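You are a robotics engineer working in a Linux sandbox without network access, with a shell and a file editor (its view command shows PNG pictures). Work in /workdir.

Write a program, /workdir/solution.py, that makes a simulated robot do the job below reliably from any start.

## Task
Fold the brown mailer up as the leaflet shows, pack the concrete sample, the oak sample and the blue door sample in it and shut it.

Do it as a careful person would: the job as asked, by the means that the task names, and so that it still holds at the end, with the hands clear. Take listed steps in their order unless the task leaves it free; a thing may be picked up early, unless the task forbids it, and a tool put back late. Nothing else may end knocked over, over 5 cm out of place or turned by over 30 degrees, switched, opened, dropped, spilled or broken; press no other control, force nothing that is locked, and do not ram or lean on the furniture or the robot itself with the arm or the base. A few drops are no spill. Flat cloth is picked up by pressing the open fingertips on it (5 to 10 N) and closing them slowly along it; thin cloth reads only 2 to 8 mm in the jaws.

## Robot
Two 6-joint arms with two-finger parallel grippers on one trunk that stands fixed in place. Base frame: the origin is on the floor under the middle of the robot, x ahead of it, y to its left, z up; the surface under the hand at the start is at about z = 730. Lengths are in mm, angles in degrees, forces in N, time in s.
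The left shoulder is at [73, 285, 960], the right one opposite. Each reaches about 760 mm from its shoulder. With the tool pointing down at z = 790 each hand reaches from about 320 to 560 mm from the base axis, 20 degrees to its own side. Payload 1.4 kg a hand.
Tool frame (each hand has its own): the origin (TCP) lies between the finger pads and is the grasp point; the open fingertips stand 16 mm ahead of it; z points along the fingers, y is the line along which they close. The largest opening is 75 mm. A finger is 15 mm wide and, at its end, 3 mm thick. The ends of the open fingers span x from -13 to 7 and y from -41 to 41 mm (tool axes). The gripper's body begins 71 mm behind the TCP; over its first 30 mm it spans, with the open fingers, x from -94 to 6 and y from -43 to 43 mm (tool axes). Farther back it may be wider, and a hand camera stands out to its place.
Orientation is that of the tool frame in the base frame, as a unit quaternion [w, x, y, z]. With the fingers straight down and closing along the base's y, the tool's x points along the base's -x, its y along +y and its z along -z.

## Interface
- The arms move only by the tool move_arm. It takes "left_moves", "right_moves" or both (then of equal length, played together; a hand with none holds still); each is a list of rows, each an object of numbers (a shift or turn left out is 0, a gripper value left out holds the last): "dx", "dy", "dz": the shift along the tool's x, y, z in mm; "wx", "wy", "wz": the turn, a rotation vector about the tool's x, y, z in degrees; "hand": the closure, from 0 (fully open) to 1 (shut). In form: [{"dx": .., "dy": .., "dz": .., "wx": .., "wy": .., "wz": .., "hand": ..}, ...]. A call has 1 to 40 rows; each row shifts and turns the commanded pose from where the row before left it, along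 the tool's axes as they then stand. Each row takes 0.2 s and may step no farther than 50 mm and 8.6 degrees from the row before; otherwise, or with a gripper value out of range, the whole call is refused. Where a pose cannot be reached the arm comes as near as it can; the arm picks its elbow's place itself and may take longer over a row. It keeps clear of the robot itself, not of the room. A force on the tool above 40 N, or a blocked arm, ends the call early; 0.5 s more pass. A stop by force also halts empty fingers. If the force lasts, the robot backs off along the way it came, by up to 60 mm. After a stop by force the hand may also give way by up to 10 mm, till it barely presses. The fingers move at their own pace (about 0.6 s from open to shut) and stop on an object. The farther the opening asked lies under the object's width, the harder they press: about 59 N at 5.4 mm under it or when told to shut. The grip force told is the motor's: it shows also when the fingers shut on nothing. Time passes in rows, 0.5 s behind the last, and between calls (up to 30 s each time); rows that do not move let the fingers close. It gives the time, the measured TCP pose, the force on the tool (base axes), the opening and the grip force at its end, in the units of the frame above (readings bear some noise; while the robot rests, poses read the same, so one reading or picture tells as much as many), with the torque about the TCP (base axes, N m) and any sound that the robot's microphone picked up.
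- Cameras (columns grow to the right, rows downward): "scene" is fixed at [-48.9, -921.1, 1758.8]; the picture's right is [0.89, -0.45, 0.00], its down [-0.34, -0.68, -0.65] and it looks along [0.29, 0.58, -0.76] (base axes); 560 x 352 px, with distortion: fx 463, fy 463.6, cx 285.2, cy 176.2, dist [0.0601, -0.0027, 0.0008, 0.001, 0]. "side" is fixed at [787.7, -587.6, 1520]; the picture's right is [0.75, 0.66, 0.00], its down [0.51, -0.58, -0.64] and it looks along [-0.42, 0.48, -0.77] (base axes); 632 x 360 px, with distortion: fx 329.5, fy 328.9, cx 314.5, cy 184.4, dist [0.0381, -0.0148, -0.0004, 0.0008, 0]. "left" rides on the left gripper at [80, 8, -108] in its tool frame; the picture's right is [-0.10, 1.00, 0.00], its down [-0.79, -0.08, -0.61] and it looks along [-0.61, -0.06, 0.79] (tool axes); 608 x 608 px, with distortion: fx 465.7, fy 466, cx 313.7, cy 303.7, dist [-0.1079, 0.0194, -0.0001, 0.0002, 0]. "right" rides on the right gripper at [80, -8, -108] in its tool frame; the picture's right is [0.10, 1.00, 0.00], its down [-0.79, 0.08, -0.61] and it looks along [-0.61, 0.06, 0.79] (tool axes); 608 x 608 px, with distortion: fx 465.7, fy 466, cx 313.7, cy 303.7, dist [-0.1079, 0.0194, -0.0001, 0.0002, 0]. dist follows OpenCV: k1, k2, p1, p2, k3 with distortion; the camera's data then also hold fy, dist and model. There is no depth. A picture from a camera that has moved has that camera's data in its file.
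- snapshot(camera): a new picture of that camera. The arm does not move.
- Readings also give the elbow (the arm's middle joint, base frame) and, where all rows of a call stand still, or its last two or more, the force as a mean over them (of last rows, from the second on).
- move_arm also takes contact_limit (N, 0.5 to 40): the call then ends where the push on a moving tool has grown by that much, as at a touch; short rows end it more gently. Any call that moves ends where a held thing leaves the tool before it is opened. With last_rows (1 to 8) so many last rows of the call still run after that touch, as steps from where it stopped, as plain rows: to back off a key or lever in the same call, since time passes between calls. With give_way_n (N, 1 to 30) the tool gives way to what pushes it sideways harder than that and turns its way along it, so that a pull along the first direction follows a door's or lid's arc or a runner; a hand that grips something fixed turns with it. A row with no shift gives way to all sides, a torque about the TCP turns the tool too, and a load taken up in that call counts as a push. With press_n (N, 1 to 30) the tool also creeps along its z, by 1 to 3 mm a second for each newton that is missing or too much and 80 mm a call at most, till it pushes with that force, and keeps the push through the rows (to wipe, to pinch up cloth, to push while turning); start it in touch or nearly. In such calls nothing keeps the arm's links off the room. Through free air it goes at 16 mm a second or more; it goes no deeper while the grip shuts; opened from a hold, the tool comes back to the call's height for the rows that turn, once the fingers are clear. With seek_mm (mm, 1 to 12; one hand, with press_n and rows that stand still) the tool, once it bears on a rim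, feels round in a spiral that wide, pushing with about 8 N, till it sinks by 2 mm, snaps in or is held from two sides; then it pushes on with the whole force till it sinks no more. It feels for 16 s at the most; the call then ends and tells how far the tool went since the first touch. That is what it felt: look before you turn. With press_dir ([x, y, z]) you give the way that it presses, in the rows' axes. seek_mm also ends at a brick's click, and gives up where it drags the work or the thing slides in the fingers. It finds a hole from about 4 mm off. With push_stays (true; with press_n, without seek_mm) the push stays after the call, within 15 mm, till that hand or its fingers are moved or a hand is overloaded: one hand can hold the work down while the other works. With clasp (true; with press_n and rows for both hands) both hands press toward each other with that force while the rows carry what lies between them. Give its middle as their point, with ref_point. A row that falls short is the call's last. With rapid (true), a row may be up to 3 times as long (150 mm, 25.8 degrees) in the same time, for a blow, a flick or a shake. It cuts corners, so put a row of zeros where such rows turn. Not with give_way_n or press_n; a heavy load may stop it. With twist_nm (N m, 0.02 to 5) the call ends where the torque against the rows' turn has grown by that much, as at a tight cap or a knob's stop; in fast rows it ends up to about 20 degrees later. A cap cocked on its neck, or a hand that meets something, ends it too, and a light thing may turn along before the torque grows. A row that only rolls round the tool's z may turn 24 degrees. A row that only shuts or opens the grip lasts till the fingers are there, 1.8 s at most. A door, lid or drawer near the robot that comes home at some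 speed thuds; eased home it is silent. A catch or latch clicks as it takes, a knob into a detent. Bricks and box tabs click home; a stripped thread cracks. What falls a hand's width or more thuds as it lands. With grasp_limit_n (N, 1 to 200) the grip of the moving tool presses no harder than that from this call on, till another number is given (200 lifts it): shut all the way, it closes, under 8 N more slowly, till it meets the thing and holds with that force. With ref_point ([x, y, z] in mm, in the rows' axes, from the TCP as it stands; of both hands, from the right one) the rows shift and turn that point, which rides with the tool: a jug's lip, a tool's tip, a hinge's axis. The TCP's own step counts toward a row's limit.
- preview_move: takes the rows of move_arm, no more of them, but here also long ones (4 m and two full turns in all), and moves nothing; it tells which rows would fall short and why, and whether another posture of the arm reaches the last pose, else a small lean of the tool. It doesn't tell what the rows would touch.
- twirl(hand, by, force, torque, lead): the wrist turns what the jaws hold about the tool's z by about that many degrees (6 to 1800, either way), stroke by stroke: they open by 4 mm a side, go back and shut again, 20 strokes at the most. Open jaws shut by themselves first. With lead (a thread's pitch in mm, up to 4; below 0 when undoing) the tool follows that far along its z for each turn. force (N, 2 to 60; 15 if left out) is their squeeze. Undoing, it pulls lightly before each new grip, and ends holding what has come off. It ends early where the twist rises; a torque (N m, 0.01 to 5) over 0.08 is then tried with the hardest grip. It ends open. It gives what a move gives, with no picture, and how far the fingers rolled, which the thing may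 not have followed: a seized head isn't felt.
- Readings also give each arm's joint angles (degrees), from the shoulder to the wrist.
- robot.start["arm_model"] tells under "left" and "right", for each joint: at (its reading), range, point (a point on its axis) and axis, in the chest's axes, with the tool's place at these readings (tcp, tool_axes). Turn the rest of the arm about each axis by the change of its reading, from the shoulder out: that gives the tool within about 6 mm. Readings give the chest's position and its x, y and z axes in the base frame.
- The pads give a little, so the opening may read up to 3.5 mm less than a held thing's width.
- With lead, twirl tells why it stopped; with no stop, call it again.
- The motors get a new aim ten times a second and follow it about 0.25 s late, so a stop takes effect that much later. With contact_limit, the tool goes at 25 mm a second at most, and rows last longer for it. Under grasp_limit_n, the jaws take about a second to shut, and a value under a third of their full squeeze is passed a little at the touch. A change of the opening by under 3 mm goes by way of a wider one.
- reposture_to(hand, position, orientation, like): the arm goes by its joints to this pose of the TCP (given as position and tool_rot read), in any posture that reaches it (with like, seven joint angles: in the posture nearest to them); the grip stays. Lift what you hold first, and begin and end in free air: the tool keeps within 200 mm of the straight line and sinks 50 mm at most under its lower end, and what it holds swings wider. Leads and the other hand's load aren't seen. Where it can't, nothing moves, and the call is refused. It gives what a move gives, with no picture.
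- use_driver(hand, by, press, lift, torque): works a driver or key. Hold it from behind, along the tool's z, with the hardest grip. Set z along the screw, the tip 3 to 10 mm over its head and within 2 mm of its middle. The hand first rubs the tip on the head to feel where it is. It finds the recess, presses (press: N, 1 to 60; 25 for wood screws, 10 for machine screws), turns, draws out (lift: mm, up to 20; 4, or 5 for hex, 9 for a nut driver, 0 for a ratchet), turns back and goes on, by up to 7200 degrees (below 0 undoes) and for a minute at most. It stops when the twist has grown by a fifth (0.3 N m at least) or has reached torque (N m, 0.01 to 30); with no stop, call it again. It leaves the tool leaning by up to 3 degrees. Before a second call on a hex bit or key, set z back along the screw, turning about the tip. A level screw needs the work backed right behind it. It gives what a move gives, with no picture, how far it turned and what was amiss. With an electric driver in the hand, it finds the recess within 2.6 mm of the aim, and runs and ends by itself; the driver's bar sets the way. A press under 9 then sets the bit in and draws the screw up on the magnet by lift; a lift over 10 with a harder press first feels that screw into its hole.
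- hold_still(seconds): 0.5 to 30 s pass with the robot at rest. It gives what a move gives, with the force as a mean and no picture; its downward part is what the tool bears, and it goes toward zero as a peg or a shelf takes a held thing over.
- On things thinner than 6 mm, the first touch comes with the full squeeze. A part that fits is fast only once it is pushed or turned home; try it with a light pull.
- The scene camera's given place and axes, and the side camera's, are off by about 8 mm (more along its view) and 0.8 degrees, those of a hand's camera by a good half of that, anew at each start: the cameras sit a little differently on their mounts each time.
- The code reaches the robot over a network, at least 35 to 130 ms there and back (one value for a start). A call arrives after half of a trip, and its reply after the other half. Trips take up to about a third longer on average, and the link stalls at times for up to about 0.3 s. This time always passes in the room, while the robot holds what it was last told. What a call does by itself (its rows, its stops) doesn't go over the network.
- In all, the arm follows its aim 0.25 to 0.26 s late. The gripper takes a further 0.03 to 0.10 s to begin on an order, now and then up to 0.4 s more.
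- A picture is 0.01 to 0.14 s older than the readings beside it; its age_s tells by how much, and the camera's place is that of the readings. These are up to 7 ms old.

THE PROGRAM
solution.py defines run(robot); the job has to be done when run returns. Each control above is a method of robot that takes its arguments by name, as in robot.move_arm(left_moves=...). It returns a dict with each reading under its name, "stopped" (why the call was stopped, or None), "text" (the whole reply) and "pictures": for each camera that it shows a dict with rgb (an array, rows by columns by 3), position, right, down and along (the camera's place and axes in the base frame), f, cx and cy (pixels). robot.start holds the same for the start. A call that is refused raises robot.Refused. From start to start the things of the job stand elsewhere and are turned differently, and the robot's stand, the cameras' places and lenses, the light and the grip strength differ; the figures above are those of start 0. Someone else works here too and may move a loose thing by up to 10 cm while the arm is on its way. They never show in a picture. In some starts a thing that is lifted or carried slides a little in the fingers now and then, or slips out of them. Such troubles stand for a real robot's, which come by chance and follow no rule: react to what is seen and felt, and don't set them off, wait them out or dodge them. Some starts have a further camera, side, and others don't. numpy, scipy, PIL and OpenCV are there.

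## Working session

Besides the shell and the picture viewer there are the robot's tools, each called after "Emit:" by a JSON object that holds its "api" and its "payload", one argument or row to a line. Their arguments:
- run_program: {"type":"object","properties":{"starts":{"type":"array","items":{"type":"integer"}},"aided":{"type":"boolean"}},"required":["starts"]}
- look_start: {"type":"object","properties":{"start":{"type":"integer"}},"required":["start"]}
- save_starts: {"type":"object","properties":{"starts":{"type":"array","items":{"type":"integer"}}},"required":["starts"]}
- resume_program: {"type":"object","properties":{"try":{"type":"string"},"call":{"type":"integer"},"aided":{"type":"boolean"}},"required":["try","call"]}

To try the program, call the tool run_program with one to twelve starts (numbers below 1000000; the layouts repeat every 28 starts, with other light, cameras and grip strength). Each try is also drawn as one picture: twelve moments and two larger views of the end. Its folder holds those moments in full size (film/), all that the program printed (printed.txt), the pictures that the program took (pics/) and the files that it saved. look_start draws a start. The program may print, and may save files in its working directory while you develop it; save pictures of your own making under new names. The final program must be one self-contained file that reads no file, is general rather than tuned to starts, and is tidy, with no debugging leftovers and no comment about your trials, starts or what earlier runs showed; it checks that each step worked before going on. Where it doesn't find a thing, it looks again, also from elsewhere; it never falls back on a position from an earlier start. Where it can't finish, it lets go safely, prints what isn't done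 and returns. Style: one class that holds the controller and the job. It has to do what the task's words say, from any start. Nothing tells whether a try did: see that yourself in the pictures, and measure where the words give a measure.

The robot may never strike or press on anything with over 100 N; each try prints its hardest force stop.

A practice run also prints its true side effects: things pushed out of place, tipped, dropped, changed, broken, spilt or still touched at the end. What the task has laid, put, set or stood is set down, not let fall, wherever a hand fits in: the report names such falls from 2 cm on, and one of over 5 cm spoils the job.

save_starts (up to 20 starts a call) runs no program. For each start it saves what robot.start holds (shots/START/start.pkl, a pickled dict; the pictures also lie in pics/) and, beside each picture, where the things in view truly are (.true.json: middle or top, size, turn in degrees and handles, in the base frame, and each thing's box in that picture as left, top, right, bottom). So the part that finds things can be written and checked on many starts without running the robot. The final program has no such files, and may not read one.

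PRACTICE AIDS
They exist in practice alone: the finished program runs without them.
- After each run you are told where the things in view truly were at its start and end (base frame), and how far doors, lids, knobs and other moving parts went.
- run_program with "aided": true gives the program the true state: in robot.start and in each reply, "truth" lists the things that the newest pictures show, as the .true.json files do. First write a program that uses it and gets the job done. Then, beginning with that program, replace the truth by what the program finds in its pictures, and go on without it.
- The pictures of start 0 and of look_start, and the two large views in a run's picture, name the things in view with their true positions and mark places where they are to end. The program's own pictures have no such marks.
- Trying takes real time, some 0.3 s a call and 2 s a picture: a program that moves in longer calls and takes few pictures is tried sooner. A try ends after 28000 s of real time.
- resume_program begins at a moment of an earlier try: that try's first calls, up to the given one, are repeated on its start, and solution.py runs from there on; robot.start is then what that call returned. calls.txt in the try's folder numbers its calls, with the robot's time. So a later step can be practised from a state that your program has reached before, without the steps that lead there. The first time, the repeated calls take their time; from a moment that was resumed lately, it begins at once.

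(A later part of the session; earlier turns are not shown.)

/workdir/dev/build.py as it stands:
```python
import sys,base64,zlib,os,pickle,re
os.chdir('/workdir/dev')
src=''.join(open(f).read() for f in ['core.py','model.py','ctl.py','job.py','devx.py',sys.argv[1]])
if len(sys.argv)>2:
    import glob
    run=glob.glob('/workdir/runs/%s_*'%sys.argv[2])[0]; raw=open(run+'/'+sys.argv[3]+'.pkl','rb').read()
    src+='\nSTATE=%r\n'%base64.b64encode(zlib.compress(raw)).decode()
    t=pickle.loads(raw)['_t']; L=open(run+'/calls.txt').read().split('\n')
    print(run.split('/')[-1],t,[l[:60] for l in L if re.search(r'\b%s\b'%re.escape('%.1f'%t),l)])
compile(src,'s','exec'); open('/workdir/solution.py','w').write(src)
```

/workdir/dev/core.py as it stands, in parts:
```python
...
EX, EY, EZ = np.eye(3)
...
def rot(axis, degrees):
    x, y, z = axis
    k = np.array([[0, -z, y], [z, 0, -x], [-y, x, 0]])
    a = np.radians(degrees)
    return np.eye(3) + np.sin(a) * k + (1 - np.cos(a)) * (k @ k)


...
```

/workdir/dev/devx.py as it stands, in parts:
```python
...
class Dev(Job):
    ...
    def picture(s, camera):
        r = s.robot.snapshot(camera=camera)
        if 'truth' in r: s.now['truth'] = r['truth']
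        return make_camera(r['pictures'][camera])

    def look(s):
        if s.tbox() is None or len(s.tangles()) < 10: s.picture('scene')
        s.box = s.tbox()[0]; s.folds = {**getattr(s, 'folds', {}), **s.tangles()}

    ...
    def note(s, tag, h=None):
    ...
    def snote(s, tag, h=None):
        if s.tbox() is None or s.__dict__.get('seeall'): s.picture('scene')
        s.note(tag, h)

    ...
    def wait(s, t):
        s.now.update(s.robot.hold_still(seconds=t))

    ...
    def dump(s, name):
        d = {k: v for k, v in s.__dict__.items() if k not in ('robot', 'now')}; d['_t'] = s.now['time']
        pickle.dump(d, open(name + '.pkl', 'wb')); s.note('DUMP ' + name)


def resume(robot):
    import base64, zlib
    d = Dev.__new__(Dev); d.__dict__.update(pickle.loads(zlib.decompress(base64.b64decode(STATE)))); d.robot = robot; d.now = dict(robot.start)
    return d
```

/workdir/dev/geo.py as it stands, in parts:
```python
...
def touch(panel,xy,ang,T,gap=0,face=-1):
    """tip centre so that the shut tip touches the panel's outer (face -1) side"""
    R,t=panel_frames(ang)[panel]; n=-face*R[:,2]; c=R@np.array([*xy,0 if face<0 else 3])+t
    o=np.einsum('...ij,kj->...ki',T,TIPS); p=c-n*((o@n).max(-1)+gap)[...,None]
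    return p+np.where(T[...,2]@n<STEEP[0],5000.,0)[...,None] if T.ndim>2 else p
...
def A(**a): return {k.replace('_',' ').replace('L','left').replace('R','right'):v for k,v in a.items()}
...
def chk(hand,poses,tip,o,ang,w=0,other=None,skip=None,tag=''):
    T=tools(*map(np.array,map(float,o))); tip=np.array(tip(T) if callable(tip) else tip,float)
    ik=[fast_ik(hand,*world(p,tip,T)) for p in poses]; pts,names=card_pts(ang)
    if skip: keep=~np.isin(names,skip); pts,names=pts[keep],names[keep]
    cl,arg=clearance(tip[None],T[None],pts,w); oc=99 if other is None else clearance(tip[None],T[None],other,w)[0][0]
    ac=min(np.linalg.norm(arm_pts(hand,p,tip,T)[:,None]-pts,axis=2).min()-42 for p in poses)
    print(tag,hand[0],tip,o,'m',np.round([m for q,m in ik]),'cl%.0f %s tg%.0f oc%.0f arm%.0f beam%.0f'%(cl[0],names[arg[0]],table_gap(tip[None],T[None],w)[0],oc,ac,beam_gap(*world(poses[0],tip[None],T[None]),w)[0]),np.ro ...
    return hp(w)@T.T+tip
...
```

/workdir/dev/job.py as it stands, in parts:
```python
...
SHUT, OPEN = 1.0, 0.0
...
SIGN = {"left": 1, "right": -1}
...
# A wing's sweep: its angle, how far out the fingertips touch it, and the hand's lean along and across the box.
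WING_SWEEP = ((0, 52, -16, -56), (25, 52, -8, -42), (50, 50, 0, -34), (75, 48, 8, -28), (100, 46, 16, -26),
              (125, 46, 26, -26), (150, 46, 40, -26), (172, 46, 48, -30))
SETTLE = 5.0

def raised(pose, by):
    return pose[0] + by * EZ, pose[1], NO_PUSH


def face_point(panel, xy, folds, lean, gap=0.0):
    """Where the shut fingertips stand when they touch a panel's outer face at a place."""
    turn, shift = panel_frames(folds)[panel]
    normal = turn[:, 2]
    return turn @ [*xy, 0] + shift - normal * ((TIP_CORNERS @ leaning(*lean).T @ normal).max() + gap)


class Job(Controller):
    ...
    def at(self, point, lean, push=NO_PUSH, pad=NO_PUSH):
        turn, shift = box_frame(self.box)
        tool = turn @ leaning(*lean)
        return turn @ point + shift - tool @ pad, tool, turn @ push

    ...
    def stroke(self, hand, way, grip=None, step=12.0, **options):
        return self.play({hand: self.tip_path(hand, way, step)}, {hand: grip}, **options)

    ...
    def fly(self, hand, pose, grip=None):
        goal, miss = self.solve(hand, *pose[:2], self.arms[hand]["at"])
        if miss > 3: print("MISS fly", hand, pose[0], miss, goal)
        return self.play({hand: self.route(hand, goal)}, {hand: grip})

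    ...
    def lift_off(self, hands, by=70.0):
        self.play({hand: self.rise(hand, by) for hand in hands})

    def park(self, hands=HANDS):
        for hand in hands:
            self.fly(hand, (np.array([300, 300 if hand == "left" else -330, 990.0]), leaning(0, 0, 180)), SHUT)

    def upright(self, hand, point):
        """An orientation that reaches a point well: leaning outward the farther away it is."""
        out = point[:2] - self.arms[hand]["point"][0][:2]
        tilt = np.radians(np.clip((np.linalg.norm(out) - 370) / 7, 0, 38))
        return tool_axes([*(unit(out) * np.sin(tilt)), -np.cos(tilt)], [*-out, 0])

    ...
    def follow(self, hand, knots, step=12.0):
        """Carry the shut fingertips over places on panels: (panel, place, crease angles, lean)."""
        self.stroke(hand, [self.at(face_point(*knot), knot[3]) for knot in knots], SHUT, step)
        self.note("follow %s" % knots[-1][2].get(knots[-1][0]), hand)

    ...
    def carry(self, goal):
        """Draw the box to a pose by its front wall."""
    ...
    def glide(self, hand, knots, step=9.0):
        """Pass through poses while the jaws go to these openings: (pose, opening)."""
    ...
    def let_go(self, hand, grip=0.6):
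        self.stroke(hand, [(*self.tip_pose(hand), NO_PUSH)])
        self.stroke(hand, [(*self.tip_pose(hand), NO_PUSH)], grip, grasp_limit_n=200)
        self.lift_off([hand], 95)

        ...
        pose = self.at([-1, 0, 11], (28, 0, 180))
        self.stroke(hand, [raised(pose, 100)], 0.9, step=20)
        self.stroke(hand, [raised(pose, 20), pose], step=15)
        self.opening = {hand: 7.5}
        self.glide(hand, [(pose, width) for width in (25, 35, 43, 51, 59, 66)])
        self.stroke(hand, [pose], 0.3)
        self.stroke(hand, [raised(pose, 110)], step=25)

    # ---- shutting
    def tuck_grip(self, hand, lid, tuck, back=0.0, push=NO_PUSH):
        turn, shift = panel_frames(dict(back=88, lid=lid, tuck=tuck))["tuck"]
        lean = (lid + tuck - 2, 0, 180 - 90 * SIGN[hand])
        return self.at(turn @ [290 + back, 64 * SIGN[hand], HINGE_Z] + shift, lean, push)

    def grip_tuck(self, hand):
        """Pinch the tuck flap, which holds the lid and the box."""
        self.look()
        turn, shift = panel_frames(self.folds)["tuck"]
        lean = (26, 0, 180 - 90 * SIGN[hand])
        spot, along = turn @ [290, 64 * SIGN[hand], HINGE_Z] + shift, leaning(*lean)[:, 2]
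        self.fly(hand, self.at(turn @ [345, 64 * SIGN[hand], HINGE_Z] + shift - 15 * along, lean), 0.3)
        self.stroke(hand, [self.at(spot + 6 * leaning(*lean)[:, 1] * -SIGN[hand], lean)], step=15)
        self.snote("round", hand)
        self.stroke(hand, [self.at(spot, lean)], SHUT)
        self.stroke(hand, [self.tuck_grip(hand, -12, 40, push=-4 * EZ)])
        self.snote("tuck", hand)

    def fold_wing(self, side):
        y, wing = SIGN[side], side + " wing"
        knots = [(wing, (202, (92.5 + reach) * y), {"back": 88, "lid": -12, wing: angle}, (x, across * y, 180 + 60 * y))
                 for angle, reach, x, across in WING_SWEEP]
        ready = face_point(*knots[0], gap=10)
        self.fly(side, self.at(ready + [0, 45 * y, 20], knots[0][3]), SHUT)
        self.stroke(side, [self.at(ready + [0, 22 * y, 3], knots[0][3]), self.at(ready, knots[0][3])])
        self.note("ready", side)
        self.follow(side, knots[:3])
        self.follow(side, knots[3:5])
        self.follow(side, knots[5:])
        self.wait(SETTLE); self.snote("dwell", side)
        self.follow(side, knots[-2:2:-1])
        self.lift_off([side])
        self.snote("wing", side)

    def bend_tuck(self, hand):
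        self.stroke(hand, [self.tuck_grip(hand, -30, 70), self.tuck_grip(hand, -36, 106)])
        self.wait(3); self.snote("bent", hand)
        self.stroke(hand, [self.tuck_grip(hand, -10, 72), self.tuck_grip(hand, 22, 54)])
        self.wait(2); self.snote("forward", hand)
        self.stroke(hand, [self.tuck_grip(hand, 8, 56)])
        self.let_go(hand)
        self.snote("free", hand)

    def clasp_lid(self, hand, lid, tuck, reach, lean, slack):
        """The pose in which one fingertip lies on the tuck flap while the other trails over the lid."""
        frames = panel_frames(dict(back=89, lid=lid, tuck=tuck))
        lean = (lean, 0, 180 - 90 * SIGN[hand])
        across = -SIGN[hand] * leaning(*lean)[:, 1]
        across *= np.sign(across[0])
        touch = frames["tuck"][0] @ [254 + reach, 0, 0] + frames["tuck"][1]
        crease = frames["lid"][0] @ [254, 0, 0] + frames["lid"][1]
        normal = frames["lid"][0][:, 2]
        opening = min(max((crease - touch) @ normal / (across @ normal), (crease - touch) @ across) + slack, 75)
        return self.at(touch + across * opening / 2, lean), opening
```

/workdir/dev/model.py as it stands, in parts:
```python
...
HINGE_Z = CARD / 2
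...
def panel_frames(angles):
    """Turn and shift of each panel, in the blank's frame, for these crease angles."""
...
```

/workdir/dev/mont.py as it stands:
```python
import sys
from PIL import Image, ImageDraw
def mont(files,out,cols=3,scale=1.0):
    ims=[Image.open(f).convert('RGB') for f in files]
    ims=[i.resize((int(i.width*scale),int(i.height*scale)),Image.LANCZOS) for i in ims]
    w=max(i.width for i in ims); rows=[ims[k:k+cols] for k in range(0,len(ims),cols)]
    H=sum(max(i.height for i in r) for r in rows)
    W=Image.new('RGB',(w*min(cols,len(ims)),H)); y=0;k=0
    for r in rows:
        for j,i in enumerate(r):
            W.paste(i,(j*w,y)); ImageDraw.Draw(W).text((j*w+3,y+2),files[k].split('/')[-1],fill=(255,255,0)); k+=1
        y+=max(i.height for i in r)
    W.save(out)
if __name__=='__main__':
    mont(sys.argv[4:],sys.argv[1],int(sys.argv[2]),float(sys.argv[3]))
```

Emit:
{"api": "resume_program", "payload": {
  "try": "052_start17",
  "call": 388,
  "aided": true
}}

```text
start 17: the program ran to its end; ended at 865 s after 93 calls; force stops 0; side effects: sample mailer flap is still touched; picture: runs/053_start17/film.png
truly, at the start (base frame, mm): brown mailer middle [497.0, -192.0, 731.0], turned 170.0 degrees; concrete sample middle [383.0, 34.0, 738.0], turned -111.0 degrees; brown mailer inside top [496.0, -196.0, 733.0], turned 170.0 degrees; oak sample middle [540.0, 173.0, 738.0], turned -31.0 degrees; blue door sample middle [514.0, 70.0, 738.0], turned 167.0 degrees; soap pump middle [390.0, 425.0, 778.0], turned -90.0 degrees; swivel spout middle [509.0, 387.0, 842.0], turned 50.0 degrees; soap pump flange middle [320.0, 425.0, 760.0], turned -90.0 degrees; spout bush middle [300.0, 325.0, 747.0], turned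 -90.0 degrees; spout trim ring middle [370.0, 325.0, 736.0], turned -90.0 degrees; soap nozzle middle [461.0, 311.0, 742.0], turned 80.0 degrees; brown mailer right inner wall middle [281.0, -154.0, 731.0], turned to 0.0 degrees (shut 90.0, open 0.0); brown mailer right wall top middle [320.0, -161.0, 731.0], turned to 0.0 degrees (shut 90.0, open 0.0); brown mailer right outer wall middle [359.0, -168.0, 731.0], turned to 0.0 degrees (shut 90.0, open 0.0); brown mailer right front ear middle [388.0, -75.0, 731.0], turned to -0.0 degrees (shut 90.0, open 0.0); brown mailer right back ear middle [355.0, -265.0, 731.0], turned to 0.0 degrees (shut 90.0, open 0.0)
truly, at the end (base frame, mm): brown mailer middle [441.0, -52.0, 731.0], turned -98.0 degrees; concrete sample middle [422.0, -47.0, 741.0], turned -98.0 degrees; brown mailer inside top [445.0, -52.0, 733.0], turned -98.0 degrees; oak sample middle [434.0, 13.0, 741.0], turned -100.0 degrees; blue door sample middle [419.0, -112.0, 741.0], turned 87.0 degrees; brown mailer tuck flap middle [509.0, -61.0, 953.0], turned to 31.3 degrees (shut 90.0, open 0.0); brown mailer right lid wing middle [475.0, -151.0, 867.0], turned to 87.3 degrees (shut 90.0, open 0.0); brown mailer left lid wing middle [532.0, 56.0, 864.0], turned to -1.3 degrees (shut 90.0, open 0.0); brown mailer lid middle [515.0, -62.0, 864.0], turned to -3.4 degrees (shut 90.0, open 0.0); brown mailer right wall top middle [427.0, -151.0, 805.0], turned to 83.7 degrees (shut 90.0, open 0.0); brown mailer left wall top middle [456.0, 47.0, 805.0], turned to 81.7 degrees (shut 90.0, open 0.0); brown mailer right outer wall middle [426.0, -154.0, 768.0], turned to 89.6 degrees (shut 90.0, open 0.0); brown mailer right inner wall middle [427.0, -147.0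, 769.0], turned to 95.7 degrees (shut 90.0, open 0.0); brown mailer right back ear middle [463.0, -156.0, 768.0], turned to 89.5 degrees (shut 90.0, open 0.0); brown mailer right front ear middle [391.0, -146.0, 768.0], turned to 89.5 degrees (shut 90.0, open 0.0); brown mailer back wall middle [505.0, -61.0, 768.0], turned to 86.0 degrees (shut 90.0, open 0.0)
truly, parts that move: brown mailer right inner wall turns from 90 (shut) to 0 (open) degrees: 0 at the start, 0 to 110.7 on the way, 95.7 at the end; brown mailer right wall top turns from 90 (shut) to 0 (open) degrees: 0 at the start, 0 to 98.2 on the way, 83.7 at the end; brown mailer right outer wall turns from 90 (shut) to 0 (open) degrees: 0 at the start, 0 to 90 on the way, 89.6 at the end; brown mailer right front ear turns from 90 (shut) to 0 (open) degrees: -0 at the start, -0 to 90.4 on the way, 89.5 at the end; brown mailer right back ear turns from 90 (shut) to 0 (open) degrees: 0 at the start, 0 to 89.5 on the way, 89.5 at the end; brown mailer left back ear turns from 90 (shut) to 0 (open) degrees: 93 at the start, 89.5 to 93.1 on the way, 89.5 at the end; brown mailer left front ear turns from 90 (shut) to 0 (open) degrees: 75.8 at the start, 75.8 to 91.9 on the way, 89.5 at the end; brown mailer left outer wall turns from 90 (shut) to 0 (open) degrees: 0.3 at the start, -0 to 90.4 on the way, 89.6 at the end
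 114. 879.] 31.4 [ 2. 74. 32. 86. 36. 50.]
MISS left [526. 108. 874.] 44.1 [ 3. 75. 32. 86. 36. 49.]
MISS left [526. 101. 869.] 44.3 [ 4. 75. 32. 86. 36. 49.]
MISS left [524.  90. 867.] 42.6 [ 5. 76. 31. 86. 36. 50.]
MISS left [522.  79. 866.] 40.9 [ 7. 77. 29. 86. 35. 51.]
ready t812 l(86 145 134) e(1 2 -2) F(4 1 -1) box(25 -3 1) tilt0 tuck=26 Ro=0 Rfe=0 Lw=-3 Lo=90 Li=98 
MISS left [512.  81. 868.] 10.4 [ 7. 77. 29. 86. 35. 52.]
MISS left [505.  82. 870.] 5.6 [ 7. 74. 31. 86. 39. 52.]
follow 50 t814 l(52 132 144) e(3 1 -4) F(4 1 -1) box(25 -3 1) tilt0 Lw=0 
follow 100 t815 l(38 92 149) e(3 1 -2) F(3 -0 0) box(25 -3 1) tilt0 Ri=0 front=86 
follow 172 t817 l(74 49 140) e(3 1 -2) F(-1 -0 1) box(25 -3 1) tilt0  
dwell t822 l(74 48 140) e(3 1 -2) F(0 -0 1) box(25 -3 1) tilt0  
follow 75 t825 l(41 115 148) e(3 2 -3) F(-3 1 -1) box(25 -3 1) tilt0  
wing t826 l(32 147 206) e(3 2 -6) F(-1 0 -2) box(25 -3 1) tilt0 back=0 front=0 Ri=96 Ro=90 
DUMP wing1 t834 box(25 -3 1) tilt0 Lt=82 tuck=18 Lo=90 Li=98 lid=-4 back=86 front=86 Rt=84 
MISS fly left [ 493.9    0.9 1025.8] 3.15025184991053 [ 43.6  56.9   9.4  86.5 104.3 -59.4]
MISS left [ 502.   -5. 1014.] 13.4 [ 43.  58.  10.  86. 104. -59.]
MISS left [ 503.   -4. 1000.] 13.5 [ 43.  60.  10.  86. 104. -59.]
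MISS left [503.  -3. 985.] 6.2 [ 43.  61.  10.  86. 104. -58.]
MISS left [504.  -2. 970.] 8.0 [ 43.  63.  10.  86. 104. -58.]
MISS left [505.  -1. 956.] 9.6 [ 43.  65.  10.  86. 104. -58.]
round t841 l(76 62 225) e(3 0 -3) F(0 -0 0) Rbe=90 
MISS left [510.  -2. 958.] 7.1 [ 42.  65.   8.  86. 104. -59.]
MISS left [511.  -2. 953.] 7.7 [ 42.  66.   7.  86. 104. -59.]
tuck t844 l(82 63 221) e(3 1 -3) F(0 -0 6) box(16 1 0) tilt0 tuck=30 lid=-2 
MISS fly right [ 491.4 -255.4  885.7] 3.761340955449668 [-15.7  62.7  55.2  86.5  37.1  45.5]
ready t848 r(98 -151 138) e(0 -7 2) F(3 -6 1) box(16 3 1) tilt0 tuck=31 lid=-4 Li=0 Lo=0 front=0 Ro=90 Ri=96 Rfe=90 
follow 50 t850 r(51 -137 148) e(3 -6 -0) F(3 -1 -0) box(16 3 1) tilt0 Rw=46 
follow 100 t852 r(36 -98 151) e(0 -7 -1) F(3 -1 -0) box(16 3 1) tilt0 Rw=87 
follow 172 t854 r(67 -50 142) e(-4 -2 -0) F(-1 0 1) box(16 3 1) tilt0 Rw=149 Lt=0 front=86 
dwell t859 r(67 -50 142) e(-4 -2 -0) F(-1 -0 2) box(16 3 1) tilt0 lid=-3 
follow 75 t862 r(39 -115 153) e(1 -3 3) F(-3 -0 -0) box(16 3 1) tilt0 Rw=87 front=0 Lt=82 
wing t863 r(28 -147 213) e(-1 -2 1) F(1 0 -2) box(16 3 1) tilt0  
DUMP wing2 t864 box(16 3 1) tilt0 tuck=31 Rw=87 lid=-3 Rt=84 Lt=82 Ro=90 Ri=96 Rbe=90 Rfe=90 back=86
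```

```bash
cd /workdir/runs/053_start17; head -42 printed.txt | cut -c1-170; ls pics | grep left | grep png | tr '\n' ' '; cd pics; python /workdir/dev/mont.py /tmp/m.png 4 0.55 $(ls *left.png)
```

```text
pinched t720 r(-63 -31 46) e(1 -3 3) F(0 1 2) Ri=0 back=86 lid=-16 
carried t725 r(-63 -32 47) e(1 -4 3) F(0 1 1) front=87 
pick [462. 210. 233.] 49
route left 0 0
gripped w47.1 t738 l(20 267 6) e(3 1 -0) F(1 -1 2) front=0 Rfe=0 Rt=0 Ro=0 back=0 lid=0 
down w47.1 t746 l(1 -35 8) e(2 1 -2) F(1 -1 4) front=87 Ro=90 Rfe=90 back=86 Rt=84 lid=-16 
put t749 l(1 -34 116) e(2 2 -4) F(0 1 -1) Lo=0 tuck=12 
oak [104.7 287.5   8. ] 55 0
blue [ -3.9 -35.2  11. ] 0 0
concrete [-73.2 230.8   8. ] 3 0
pick [554. 219.  45.] 53
route left 0 0
gripped w47.1 t756 l(110 292 6) e(3 1 -1) F(-1 1 0) Rt=0 lid=0 front=0 Ro=0 Rfe=0 back=0 tuck=0 Lfe=0 Lbe=90 Lo=90 
route left 0 0
down w47.1 t764 l(1 37 8) e(2 1 -1) F(-3 3 4) front=87 back=86 Ri=96 Rfe=90 Ro=90 Rt=84 lid=-18 
put t767 l(2 37 116) e(3 1 -3) F(-0 1 -1) Rfe=0 Ro=0 tuck=12 
oak [-5.6 37.6 11. ] 0 0
blue [ -3.9 -35.2  11. ] 0 0
concrete [-73.2 230.8   8. ] 3 0
oak [-3.2 64.4 11. ] -4 0
blue [ -0.2 -62.   11. ] 5 0
concrete [-73.2 230.8   8. ] 3 0
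pick [369. 194.  -7.] 34
route left 0 0
gripped w47.3 t782 l(-66 231 5) e(4 0 -2) F(0 -0 0) lid=0 Lbe=0 Rt=0 tuck=0 Ri=0 
down w47.3 t789 l(0 3 6) e(1 3 -3) F(-1 -1 4) Ri=96 Ro=90 Rfe=90 Rbe=90 Rt=84 lid=-18 
put t792 l(3 1 116) e(4 1 -4) F(-1 -0 -1)  
oak [-3.2 64.4 11. ] -4 0
blue [ -0.2 -62.   11. ] 5 0
concrete [-6.6  2.9 11. ] 0 0
route left 0 0
DUMP packed t798 Rt=84 Rfe=90 Ro=90 Ri=96 
round t802 r(108 -66 222) e(-0 -2 3) F(2 1 1) tuck=13 lid=-18 Rbe=90 back=86 
tuck t805 r(78 -67 224) e(1 -3 1) F(-2 -1 2) box(25 -2 1) tilt0 tuck=27 lid=4 Lt=82 
MISS fly left [529.7 123.7 885.7] 20.762540220146917 [ 1.6 73.9 30.9 86.5 35.8 50.5]
route left 0 1
MISS left [526. 114. 879.] 31.4 [ 2. 74. 32. 86. 36. 50.]
MISS left [526. 108. 874.] 44.1 [ 3. 75. 32. 86. 36. 49.]
MISS left [526. 101. 869.] 44.3 [ 4. 75. 32. 86. 36. 49.]
MISS left [524.  90. 867.] 42.6 [ 5. 76. 31. 86. 36. 50.]
MISS left [522.  79. 866.] 40.9 [ 7. 77. 29. 86. 35. 51.]
ready t812 l(86 145 134) e(1 2 -2) F(4 1 -1) box(25 -3 1) tilt0 tuck=26 Ro=0 Rfe=0 Lw=-3 Lo=90 Li=98 
472_left.png 483_left.png 490_left.png 501_left.png 
```

View /tmp/m.png

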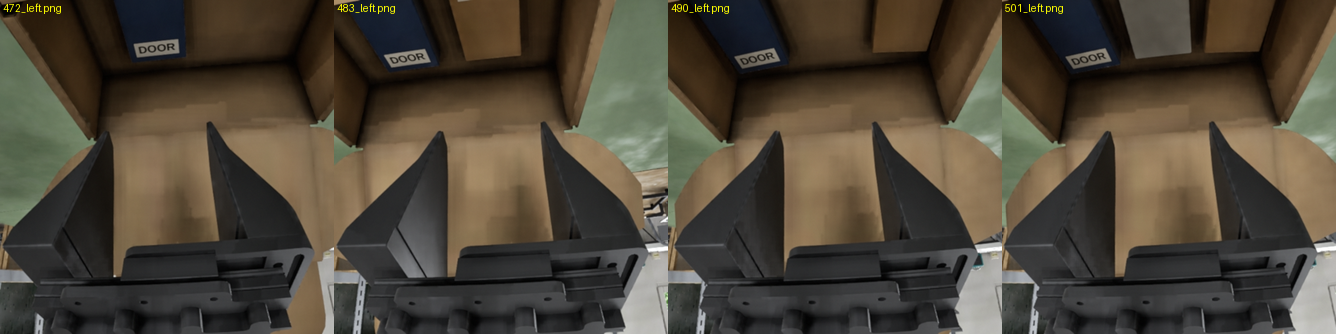

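```bash
cd /workdir/dev; cat > c.py <<'E'
exec(open('geo.py').read())
B=A(front=86,back=88,L_front_ear=90,L_back_ear=90,R_front_ear=90,R_back_ear=90,L_outer=90,R_outer=90,L_top=83,R_top=83,L_inner=97,R_inner=97,lid=-12,tuck=40)
P=[(385,-40,0),(385,-40,-6),(400,-40,0),(370,-40,0),(385,-20,0)]
SW=((0, 47, 6, -42), (25, 48, 6, -40), (50, 49, 6, -34), (75, 48, 10, -28), (100, 46, 16, -26),(125, 46, 26, -26), (150, 46, 40, -26), (172, 46, 48, -30))
for side,o,y in (('left','right',1),('right','left',-1)):
    R,t=panel_frames(B)['tuck']; H=chk(o,P,R@[290,-64*y,1.5]+t,(26,0,180+90*y),B,w=4,skip=['tuck'])
    chk(o,P,R@[350,-64*y,1.5]+t+[20,0,0],(26,0,180+90*y),B,w=75,skip=['tuck'])
    for e,r,lx,ly in SW:
        a={**B,side+' wing':e}
        if e==0: chk(side,P,lambda T:touch(side+' wing',(202,(92.5+r)*y),a,T,gap=18)+[0,40*y,20],(lx,ly*y,180+60*y),a,other=H)
        chk(side,P,lambda T:touch(side+' wing',(202,(92.5+r)*y),a,T,gap=18*(e==0)),(lx,ly*y,180+60*y),a,other=H)
E
python c.py
```

```text
 r [ 77.2 -64.  222.8] (26, 0, 270) m [37. 35. 36. 38. 35.] cl33 lid tg242 oc99 arm176 beam248 [ 37.  23.  85.  51.  75. -56.]
 r [ 70.9 -64.  276.7] (26, 0, 270) m [25. 23. 24. 26. 23.] cl83 lid tg282 oc99 arm228 beam263 [ 37.  22.  73.  63.  75. -56.]
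 l [105.1 179.5 153.8] (6, -42, 240) m [40. 28. 37. 42. 37.] cl22 left wing tg137 oc187 arm163 beam273 [ -1.  41.  83.  48.  48. -64.]
 l [105.1 139.5 133.8] (6, -42, 240) m [47. 38. 46. 47. 46.] cl5 left wing tg117 oc136 arm119 beam270 [ -6.  43.  86.  40.  49. -71.]
 l [ 68.1 139.5 143. ] (6, -40, 240) m [46. 42. 46. 46. 49.] cl-1 left wing tg131 oc126 arm123 beam235 [ -8.  34.  98.  36.  51. -72.]
 l [ 49.1 130.2 147.8] (6, -34, 240) m [43. 43. 43. 42. 46.] cl4 left wing tg147 oc92 arm127 beam219 [-11.  28. 102.  37.  58. -75.]
 l [ 37.4 112.6 150.7] (10, -28, 240) m [37. 44. 38. 37. 41.] cl6 left wing tg163 oc50 arm120 beam205 [-17.  23. 106.  33.  66. -81.]
 l [ 35.2  91.7 151.2] (16, -26, 240) m [32. 39. 33. 32. 35.] cl6 left wing tg168 oc27 arm104 beam196 [-22.  19. 111.  26.  72. -86.]
 l [ 40.8  70.6 149.8] (26, -26, 240) m [28. 34. 29. 27. 31.] cl7 left wing tg167 oc25 arm94 beam177 [-27.  17. 117.  13.  80. -90.]
 l [ 55.6  54.1 146.1] (40, -26, 240) m [26. 32. 27. 25. 28.] cl6 left wing tg160 oc34 arm88 beam152 [-32.  16. 125.  -5.  91. -92.]
 l [ 70.9  47.4 142.3] (48, -30, 240) m [27. 32. 28. 26. 29.] cl3 left wing tg145 oc37 arm83 beam148 [-33.  19. 128. -19.  94. -91.]
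 l [ 77.2  64.  222.8] (26, 0, 90) m [27. 30. 26. 29. 30.] cl33 lid tg243 oc99 arm176 beam248 [-45.  37.  63.  61. 108.  48.]
 l [ 70.9  64.  276.7] (26, 0, 90) m [14. 16. 11. 15. 17.] cl83 lid tg283 oc99 arm228 beam263 [-45.  39.  48.  74. 108.  48.]
 r [ 105.1 -179.5  153.8] (6, 42, 120) m [27. 37. 25. 30. 31.] cl22 right wing tg134 oc188 arm163 beam272 [ -9.  45.  76.  61. 132.  50.]
 r [ 105.1 -139.5  133.8] (6, 42, 120) m [37. 46. 35. 40. 40.] cl5 right wing tg114 oc136 arm119 beam268 [ -4.  44.  82.  51. 132.  57.]
 r [  68.1 -139.5  143. ] (6, 40, 120) m [41. 48. 39. 43. 44.] cl-1 right wing tg128 oc126 arm123 beam234 [ -4.  35.  95.  47. 130.  57.]
 r [  49.1 -130.2  147.8] (6, 34, 120) m [43. 50. 41. 45. 45.] cl4 right wing tg146 oc94 arm127 beam218 [ -1.  29. 101.  45. 124.  61.]
 r [  37.4 -112.6  150.7] (10, 28, 120) m [50. 44. 48. 50. 47.] cl6 right wing tg162 oc51 arm120 beam204 [  5.  21. 108.  38. 117.  67.]
 r [ 35.2 -91.7 151.2] (16, 26, 120) m [45. 38. 45. 44. 41.] cl6 right wing tg167 oc26 arm104 beam194 [  9.  16. 115.  29. 112.  73.]
 r [ 40.8 -70.6 149.8] (26, 26, 120) m [39. 33. 40. 39. 36.] cl7 right wing tg166 oc26 arm94 beam178 [ 14.  12. 124.  14. 107.  79.]
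 r [ 55.6 -54.1 146.1] (40, 26, 120) m [35. 30. 36. 35. 33.] cl6 right wing tg160 oc37 arm88 beam153 [ 20.  10. 133.  -7.  97.  83.]
 r [ 70.9 -47.4 142.3] (48, 30, 120) m [35. 30. 36. 34. 33.] cl3 right wing tg146 oc38 arm83 beam148 [ 20.  13. 137. -22.  95.  83.]
```

```bash
cd /workdir/dev; python - <<'E'
s=open('job.py').read()
a=s.index('WING_SWEEP = ('); b=s.index('SETTLE = 5.0')
s=s[:a]+'''WING_SWEEP = ((0, 47, 6, -42), (25, 48, 6, -40), (50, 49, 6, -34), (75, 48, 10, -28), (100, 46, 16, -26),
              (125, 46, 26, -26), (150, 46, 40, -26), (174, 46, 48, -30))
'''+s[b:]
a=s.index('    # ---- shutting')
s=s[:a]+'''    # ---- shutting
    def tuck_grip(self, hand, lid, lean, back=0.0, behind=0.0, force=0.0):
        """The pose in which the jaws hold the tuck flap, with the lid and the flap at these angles from upright."""
        turn, shift = panel_frames(dict(back=88, lid=lid + 2, tuck=lean - lid))["tuck"]
        return self.at(turn @ [290 + back, 64 * SIGN[hand], HINGE_Z - behind] + shift,
                       (lean, 0, 180 - 90 * SIGN[hand]), -force * EZ)

    def grip_tuck(self, hand):
        """Pinch the tuck flap, which holds the lid and presses the box down."""
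        self.look()
        lid = self.folds["back"] + self.folds["lid"] - 90
        behind = 33 * np.sin(np.radians(26 - lid - self.folds["tuck"]))
        self.fly(hand, self.tuck_grip(hand, lid, 26, 55, behind), OPEN)
        self.stroke(hand, [self.tuck_grip(hand, lid, 26, 0, behind)], step=15)
        self.snote("round", hand)
        self.opening = {hand: 75}
        self.glide(hand, [(self.tuck_grip(hand, lid, 26), 14)], 4)
        self.stroke(hand, [self.tuck_grip(hand, lid, 26)], SHUT)
        self.snote("pinched", hand)
        self.stroke(hand, [self.tuck_grip(hand, lid, 26, force=6), self.tuck_grip(hand, -14, 26, force=8)])
        self.snote("tuck", hand)

    def fold_wing(self, side):
        y, wing = SIGN[side], side + " wing"
        knots = [(wing, (202, (92.5 + reach) * y), {"back": 88, "lid": -12, wing: angle}, (x, across * y, 180 + 60 * y))
                 for angle, reach, x, across in WING_SWEEP]
        ready = face_point(*knots[0], gap=18)
        self.fly(side, self.at(ready + [0, 40 * y, 20], knots[0][3]), SHUT)
        self.stroke(side, [self.at(ready, knots[0][3])])
        self.note("ready", side)
        self.follow(side, knots[:3])
        self.follow(side, knots[3:5])
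        self.follow(side, knots[5:])
        self.stroke(side, [self.at(face_point(*knots[-1]), knots[-1][3], 4 * EX)])
        self.wait(SETTLE); self.snote("dwell", side)
        self.follow(side, knots[-2:2:-1])
        self.lift_off([side])
        self.snote("wing", side)

    def bend_tuck(self, hand):
        self.stroke(hand, [self.tuck_grip(hand, -18, 50, force=3), self.tuck_grip(hand, -26, 76)])
        self.wait(3); self.snote("bent", hand)
        self.stroke(hand, [self.tuck_grip(hand, -12, 56, force=3), self.tuck_grip(hand, 24, 78, force=5)])
        self.wait(2); self.snote("forward", hand)
        self.stroke(hand, [self.tuck_grip(hand, 8, 62, force=2)])
        self.let_go(hand)
        self.snote("free", hand)

    def clasp_lid(self, hand, lid, tuck, reach, lean, slack):
        """The pose in which one fingertip lies on the tuck flap while the other trails over the lid."""
        frames = panel_frames(dict(back=89, lid=lid, tuck=tuck))
        across = rot(EY, -lean) @ EX
        touch = frames["tuck"][0] @ [254 + reach, 0, 0] + frames["tuck"][1]
        crease = frames["lid"][0] @ [254, 0, 0] + frames["lid"][1]
        normal = frames["lid"][0][:, 2]
        opening = min(max((crease - touch) @ normal / (across @ normal), (crease - touch) @ across) + slack, 75)
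        return self.at(touch + across * opening / 2, (lean, 0, 180 - 90 * SIGN[hand])), opening

    def on_lid(self, hand, lid, force=0.0):
        """The pose in which the trailing finger of the open hand lies on the lid."""
        turn, shift = panel_frames(dict(back=89, lid=lid))["lid"]
        return self.at(turn @ [214, 0, 0] + shift - rot(EY, -12) @ [39, 0, 0], (12, 0, 180 - 90 * SIGN[hand]), -force * EZ)

    def shut_lid(self, hand):
        self.look()
        lid, tuck = self.folds["back"] + self.folds["lid"] - 89, self.folds["tuck"]
        start, opening = self.clasp_lid(hand, lid, tuck, 44, 20, 25)
        self.fly(hand, raised(start, 35), 1 - opening / 75)
        self.opening = {hand: opening}
        self.stroke(hand, [raised(start, 8), start])
        self.snote("on", hand)
        for row in ((20, 68, 42, 20, 20), (35, 88, 40, 20, 14), (45, 106, 38, 22, 6), (53, 116, 36, 24, 2),
                    (61, 116, 35, 24, 1), (69, 116, 34, 24, 0)):
            self.glide(hand, [self.clasp_lid(hand, *row)], 6)
            self.snote("clasp %s w%.0f" % (row[:2], self.now[hand + "_grip_width"]), hand)
        self.glide(hand, [(self.on_lid(hand, 71), 75)], 5)
        self.snote("opened", hand)
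        self.stroke(hand, [self.on_lid(hand, 90), self.on_lid(hand, 91, 12)], step=6)
        self.wait(SETTLE)
        self.snote("down", hand)
        self.stroke(hand, [self.on_lid(hand, 88), raised(self.on_lid(hand, 90), 60)])
        self.snote("shut", hand)
'''
open('job.py','w').write(s)
E
cat > x.py <<'E'


def run(robot):
    d = resume(robot); d.seeall = True
    d.carry(np.array([385, -40, 0.])); d.wait(.5); d.dump('packed')
    d.grip_tuck('right'); d.fold_wing('left'); d.let_go('right'); d.park(['right']); d.picture('scene'); d.wait(.5); d.dump('wing1')
    d.grip_tuck('left'); d.fold_wing('right'); d.park(['right']); d.wait(.5); d.dump('wing2')
    d.bend_tuck('left'); d.park(['left']); d.picture('scene'); d.wait(.5); d.dump('bent')
    d.shut_lid('right'); d.wait(10); d.snote('later'); d.picture('right'); d.wait(.5); d.dump('shut')
E
python build.py x.py 053 packed
```

```text
053_start17 797.5 ['441 797.5 s hold_still']
```

Emit:
{"api": "resume_program", "payload": {
  "try": "053_start17",
  "call": 441,
  "aided": true
}}

```text
start 17: the program ran to its end; ended at 948 s after 96 calls; force stops 0; side effects: sample mailer lid is still touched; picture: runs/054_start17/film.png
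truly, at the start (base frame, mm): brown mailer middle [497.0, -192.0, 731.0], turned 170.0 degrees; concrete sample middle [383.0, 34.0, 738.0], turned -111.0 degrees; brown mailer inside top [496.0, -196.0, 733.0], turned 170.0 degrees; oak sample middle [540.0, 173.0, 738.0], turned -31.0 degrees; blue door sample middle [514.0, 70.0, 738.0], turned 167.0 degrees; soap pump middle [390.0, 425.0, 778.0], turned -90.0 degrees; swivel spout middle [509.0, 387.0, 842.0], turned 50.0 degrees; soap pump flange middle [320.0, 425.0, 760.0], turned -90.0 degrees; spout bush middle [300.0, 325.0, 747.0], turned -90.0 degrees; spout trim ring middle [370.0, 325.0, 736.0], turned -90.0 degrees; soap nozzle middle [461.0, 311.0, 742.0], turned 80.0 degrees; brown mailer right inner wall middle [281.0, -154.0, 731.0], turned to 0.0 degrees (shut 90.0, open 0.0); brown mailer right wall top middle [320.0, -161.0, 731.0], turned to 0.0 degrees (shut 90.0, open 0.0); brown mailer right outer wall middle [359.0, -168.0, 731.0], turned to 0.0 degrees (shut 90.0, open 0.0); brown mailer right front ear middle [388.0, -75.0, 731.0], turned to -0.0 degrees (shut 90.0, open 0.0); brown mailer right back ear middle [355.0, -265.0, 731.0], turned to 0.0 degrees (shut 90.0, open 0.0)
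truly, at the end (base frame, mm): brown mailer middle [427.0, -43.0, 731.0], turned -91.0 degrees; concrete sample middle [416.0, -40.0, 741.0], turned -90.0 degrees; brown mailer inside top [431.0, -43.0, 733.0], turned -91.0 degrees; oak sample middle [420.0, 23.0, 741.0], turned -89.0 degrees; blue door sample middle [422.0, -103.0, 741.0], turned 94.0 degrees; brown mailer tuck flap middle [355.0, -42.0, 855.0], turned to 52.3 degrees (shut 90.0, open 0.0); brown mailer lid middle [436.0, -43.0, 836.0], turned to 57.5 degrees (shut 90.0, open 0.0); brown mailer front wall middle [364.0, -42.0, 768.0], turned to 86.5 degrees (shut 90.0, open 0.0); brown mailer right lid wing middle [421.0, -129.0, 813.0], turned to 101.1 degrees (shut 90.0, open 0.0); brown mailer left lid wing middle [424.0, 44.0, 813.0], turned to 101.4 degrees (shut 90.0, open 0.0); brown mailer right wall top middle [426.0, -143.0, 805.0], turned to 83.9 degrees (shut 90.0, open 0.0); brown mailer left wall top middle [429.0, 58.0, 805.0], turned to 82.0 degrees (shut 90.0, open 0.0); brown mailer left inner wall middle [429.0, 54.0, 769.0], turned to 97.4 degrees (shut 90.0, open 0.0); brown mailer right outer wall middle [426.0, -146.0, 768.0], turned to 89.7 degrees (shut 90.0, open 0.0); brown mailer left outer wall middle [429.0, 61.0, 768.0], turned to 89.7 degrees (shut 90.0, open 0.0); brown mailer back wall middle [488.0, -44.0, 768.0], turned to 91.0 degrees (shut 90.0, open 0.0)
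truly, parts that move: brown mailer right inner wall turns from 90 (shut) to 0 (open) degrees: 0 at the start, 0 to 95.7 on the way, 95.5 at the end; brown mailer right wall top turns from 90 (shut) to 0 (open) degrees: 0 at the start, 0 to 83.9 on the way, 83.9 at the end; brown mailer right outer wall turns from 90 (shut) to 0 (open) degrees: 0 at the start, 0 to 89.7 on the way, 89.7 at the end; brown mailer right front ear turns from 90 (shut) to 0 (open) degrees: -0 at the start, -0 to 89.5 on the way, 89.5 at the end; brown mailer right back ear turns from 90 (shut) to 0 (open) degrees: 0 at the start, 0 to 0 on the way, 0 at the end; brown mailer right lid wing turns from 90 (shut) to 0 (open) degrees: 0.1 at the start, 0.1 to 172 on the way, 101.1 at the end; brown mailer front wall turns from 90 (shut) to 0 (open) degrees: 85.8 at the start, 85.8 to 86.6 on the way, 86.5 at the end; brown mailer lid turns from 90 (shut) to 0 (open) degrees: -16.2 at the start, -17.7 to 83.2 on the way, 57.5 at the end
 Li=0 Lo=0 front=0 Ro=90 Ri=96 Rfe=90 
follow 50 t867 r(56 -136 147) e(7 -6 -1) F(4 -2 -1) box(10 0 -1) tilt0 Rw=40 
follow 100 t868 r(35 -98 151) e(-0 -6 -0) F(1 -2 0) box(10 0 -1) tilt0 Rw=91 Lbe=0 front=87 
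follow 174 t870 r(70 -50 143) e(-2 -3 1) F(-2 -1 1) box(10 0 -1) tilt0 Rw=167 
dwell t876 r(77 -53 146) e(4 -6 4) F(-2 -0 -0) box(10 0 0) tilt0 Rw=172 
follow 75 t879 r(39 -116 155) e(1 -4 4) F(-0 0 1) box(10 0 0) tilt0 Rw=101 front=0 Lbe=90 
wing t881 r(28 -149 212) e(1 -4 -0) F(0 1 -2) box(10 0 0) tilt0 back=0 Li=98 
DUMP wing2 t885 box(10 0 0) tilt0 tuck=33 Lw=102 lid=-4 Lt=82 Rw=101 Lbe=90 Li=98 back=86 Lo=90 Rt=84 front=87 
bent t890 l(87 66 195) e(5 2 4) F(-0 -0 4) box(10 -1 0) tilt0 tuck=94 lid=-14 
forward t896 l(-15 64 186) e(5 -0 -5) F(0 1 3) box(7 -1 0) tilt0 tuck=50 lid=27 Li=97 back=91 
free t901 l(-62 64 251) e(6 -0 -3) F(-0 -0 -1) box(6 -2 0) tilt0 tuck=51 lid=8 
route left 0 0
DUMP bent t907 box(6 -2 0) tilt0 Rw=101 Rt=84 Rfe=90 tuck=51 Ro=90 
MISS fly right [ 505.4  -45.5 1003.1] 43.37379631861217 [ 37.4  51.3  26.1  86.5 102.8 -51.6]
MISS right [499. -50. 992.] 12.9 [ 37.  53.  25.  86. 103. -51.]
MISS right [502. -48. 984.] 25.8 [ 37.  54.  24.  86. 103. -51.]
MISS right [505. -45. 976.] 37.0 [ 37.  55.  24.  86. 103. -51.]
MISS right [505. -45. 968.] 25.1 [ 37.  57.  23.  86. 103. -51.]
on t912 r(96 -6 243) e(-1 -4 5) F(-0 0 1) Rfe=0 Ro=0 lid=8 Lw=102 back=91 Lt=82 Lbe=90 Ri=96 
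clasp (20, 68) w60 t916 r(14 -4 205) e(4 -4 4) F(3 2 2) tuck=55 lid=23 Lbe=0 front=87 Li=97 Ro=90 
clasp (35, 88) w57 t918 r(-12 -5 168) e(-0 -5 5) F(1 2 4) tuck=77 lid=38 Ro=0 Rfe=90 
clasp (45, 106) w47 t920 r(-23 -7 141) e(-5 -7 4) F(-2 0 4) box(7 -1 1) tilt0 tuck=82 lid=50 
clasp (53, 116) w41 t921 r(-26 -7 125) e(-4 -7 4) F(-2 -0 4) box(17 -0 1) tilt0 tuck=78 lid=58 Lw=101 
clasp (61, 116) w42 t923 r(-29 -6 112) e(-3 -6 4) F(0 0 3) box(20 -0 1) tilt0 tuck=75 lid=64 back=0 Ro=90 
clasp (69, 116) w45 t924 r(-30 -7 99) e(-3 -7 4) F(-0 -1 2) box(21 -0 1) tilt0 tuck=70 lid=71 front=86 
opened t926 r(-42 -3 101) e(7 -3 6) F(0 -1 1) box(21 -0 1) tilt0 tuck=53 lid=68 
down t934 r(-48 -5 74) e(7 -5 7) F(-3 -1 18) box(22 -0 1) tilt0 lid=83 Rw=106 Lw=107 
shut t936 r(-54 -5 130) e(1 -5 1) F(-0 -0 -1) box(21 -0 1) tilt0 tuck=52 lid=58 Rw=101 Lw=102 
later t947 box(21 -0 1) tilt0 tuck=52 lid=58 front=86 Rw=101 Lw=102 Rt=84 Lt=82 Rfe=90 Ri=96 Li=97 Ro=90 
DUMP shut t948 box(21 -0 1) tilt0 tuck=52 lid=58 front=86 Rw=101 Lw=101 Rt=84 Lt=82 Li=97 Ro=90 Lo=90 back=91
```

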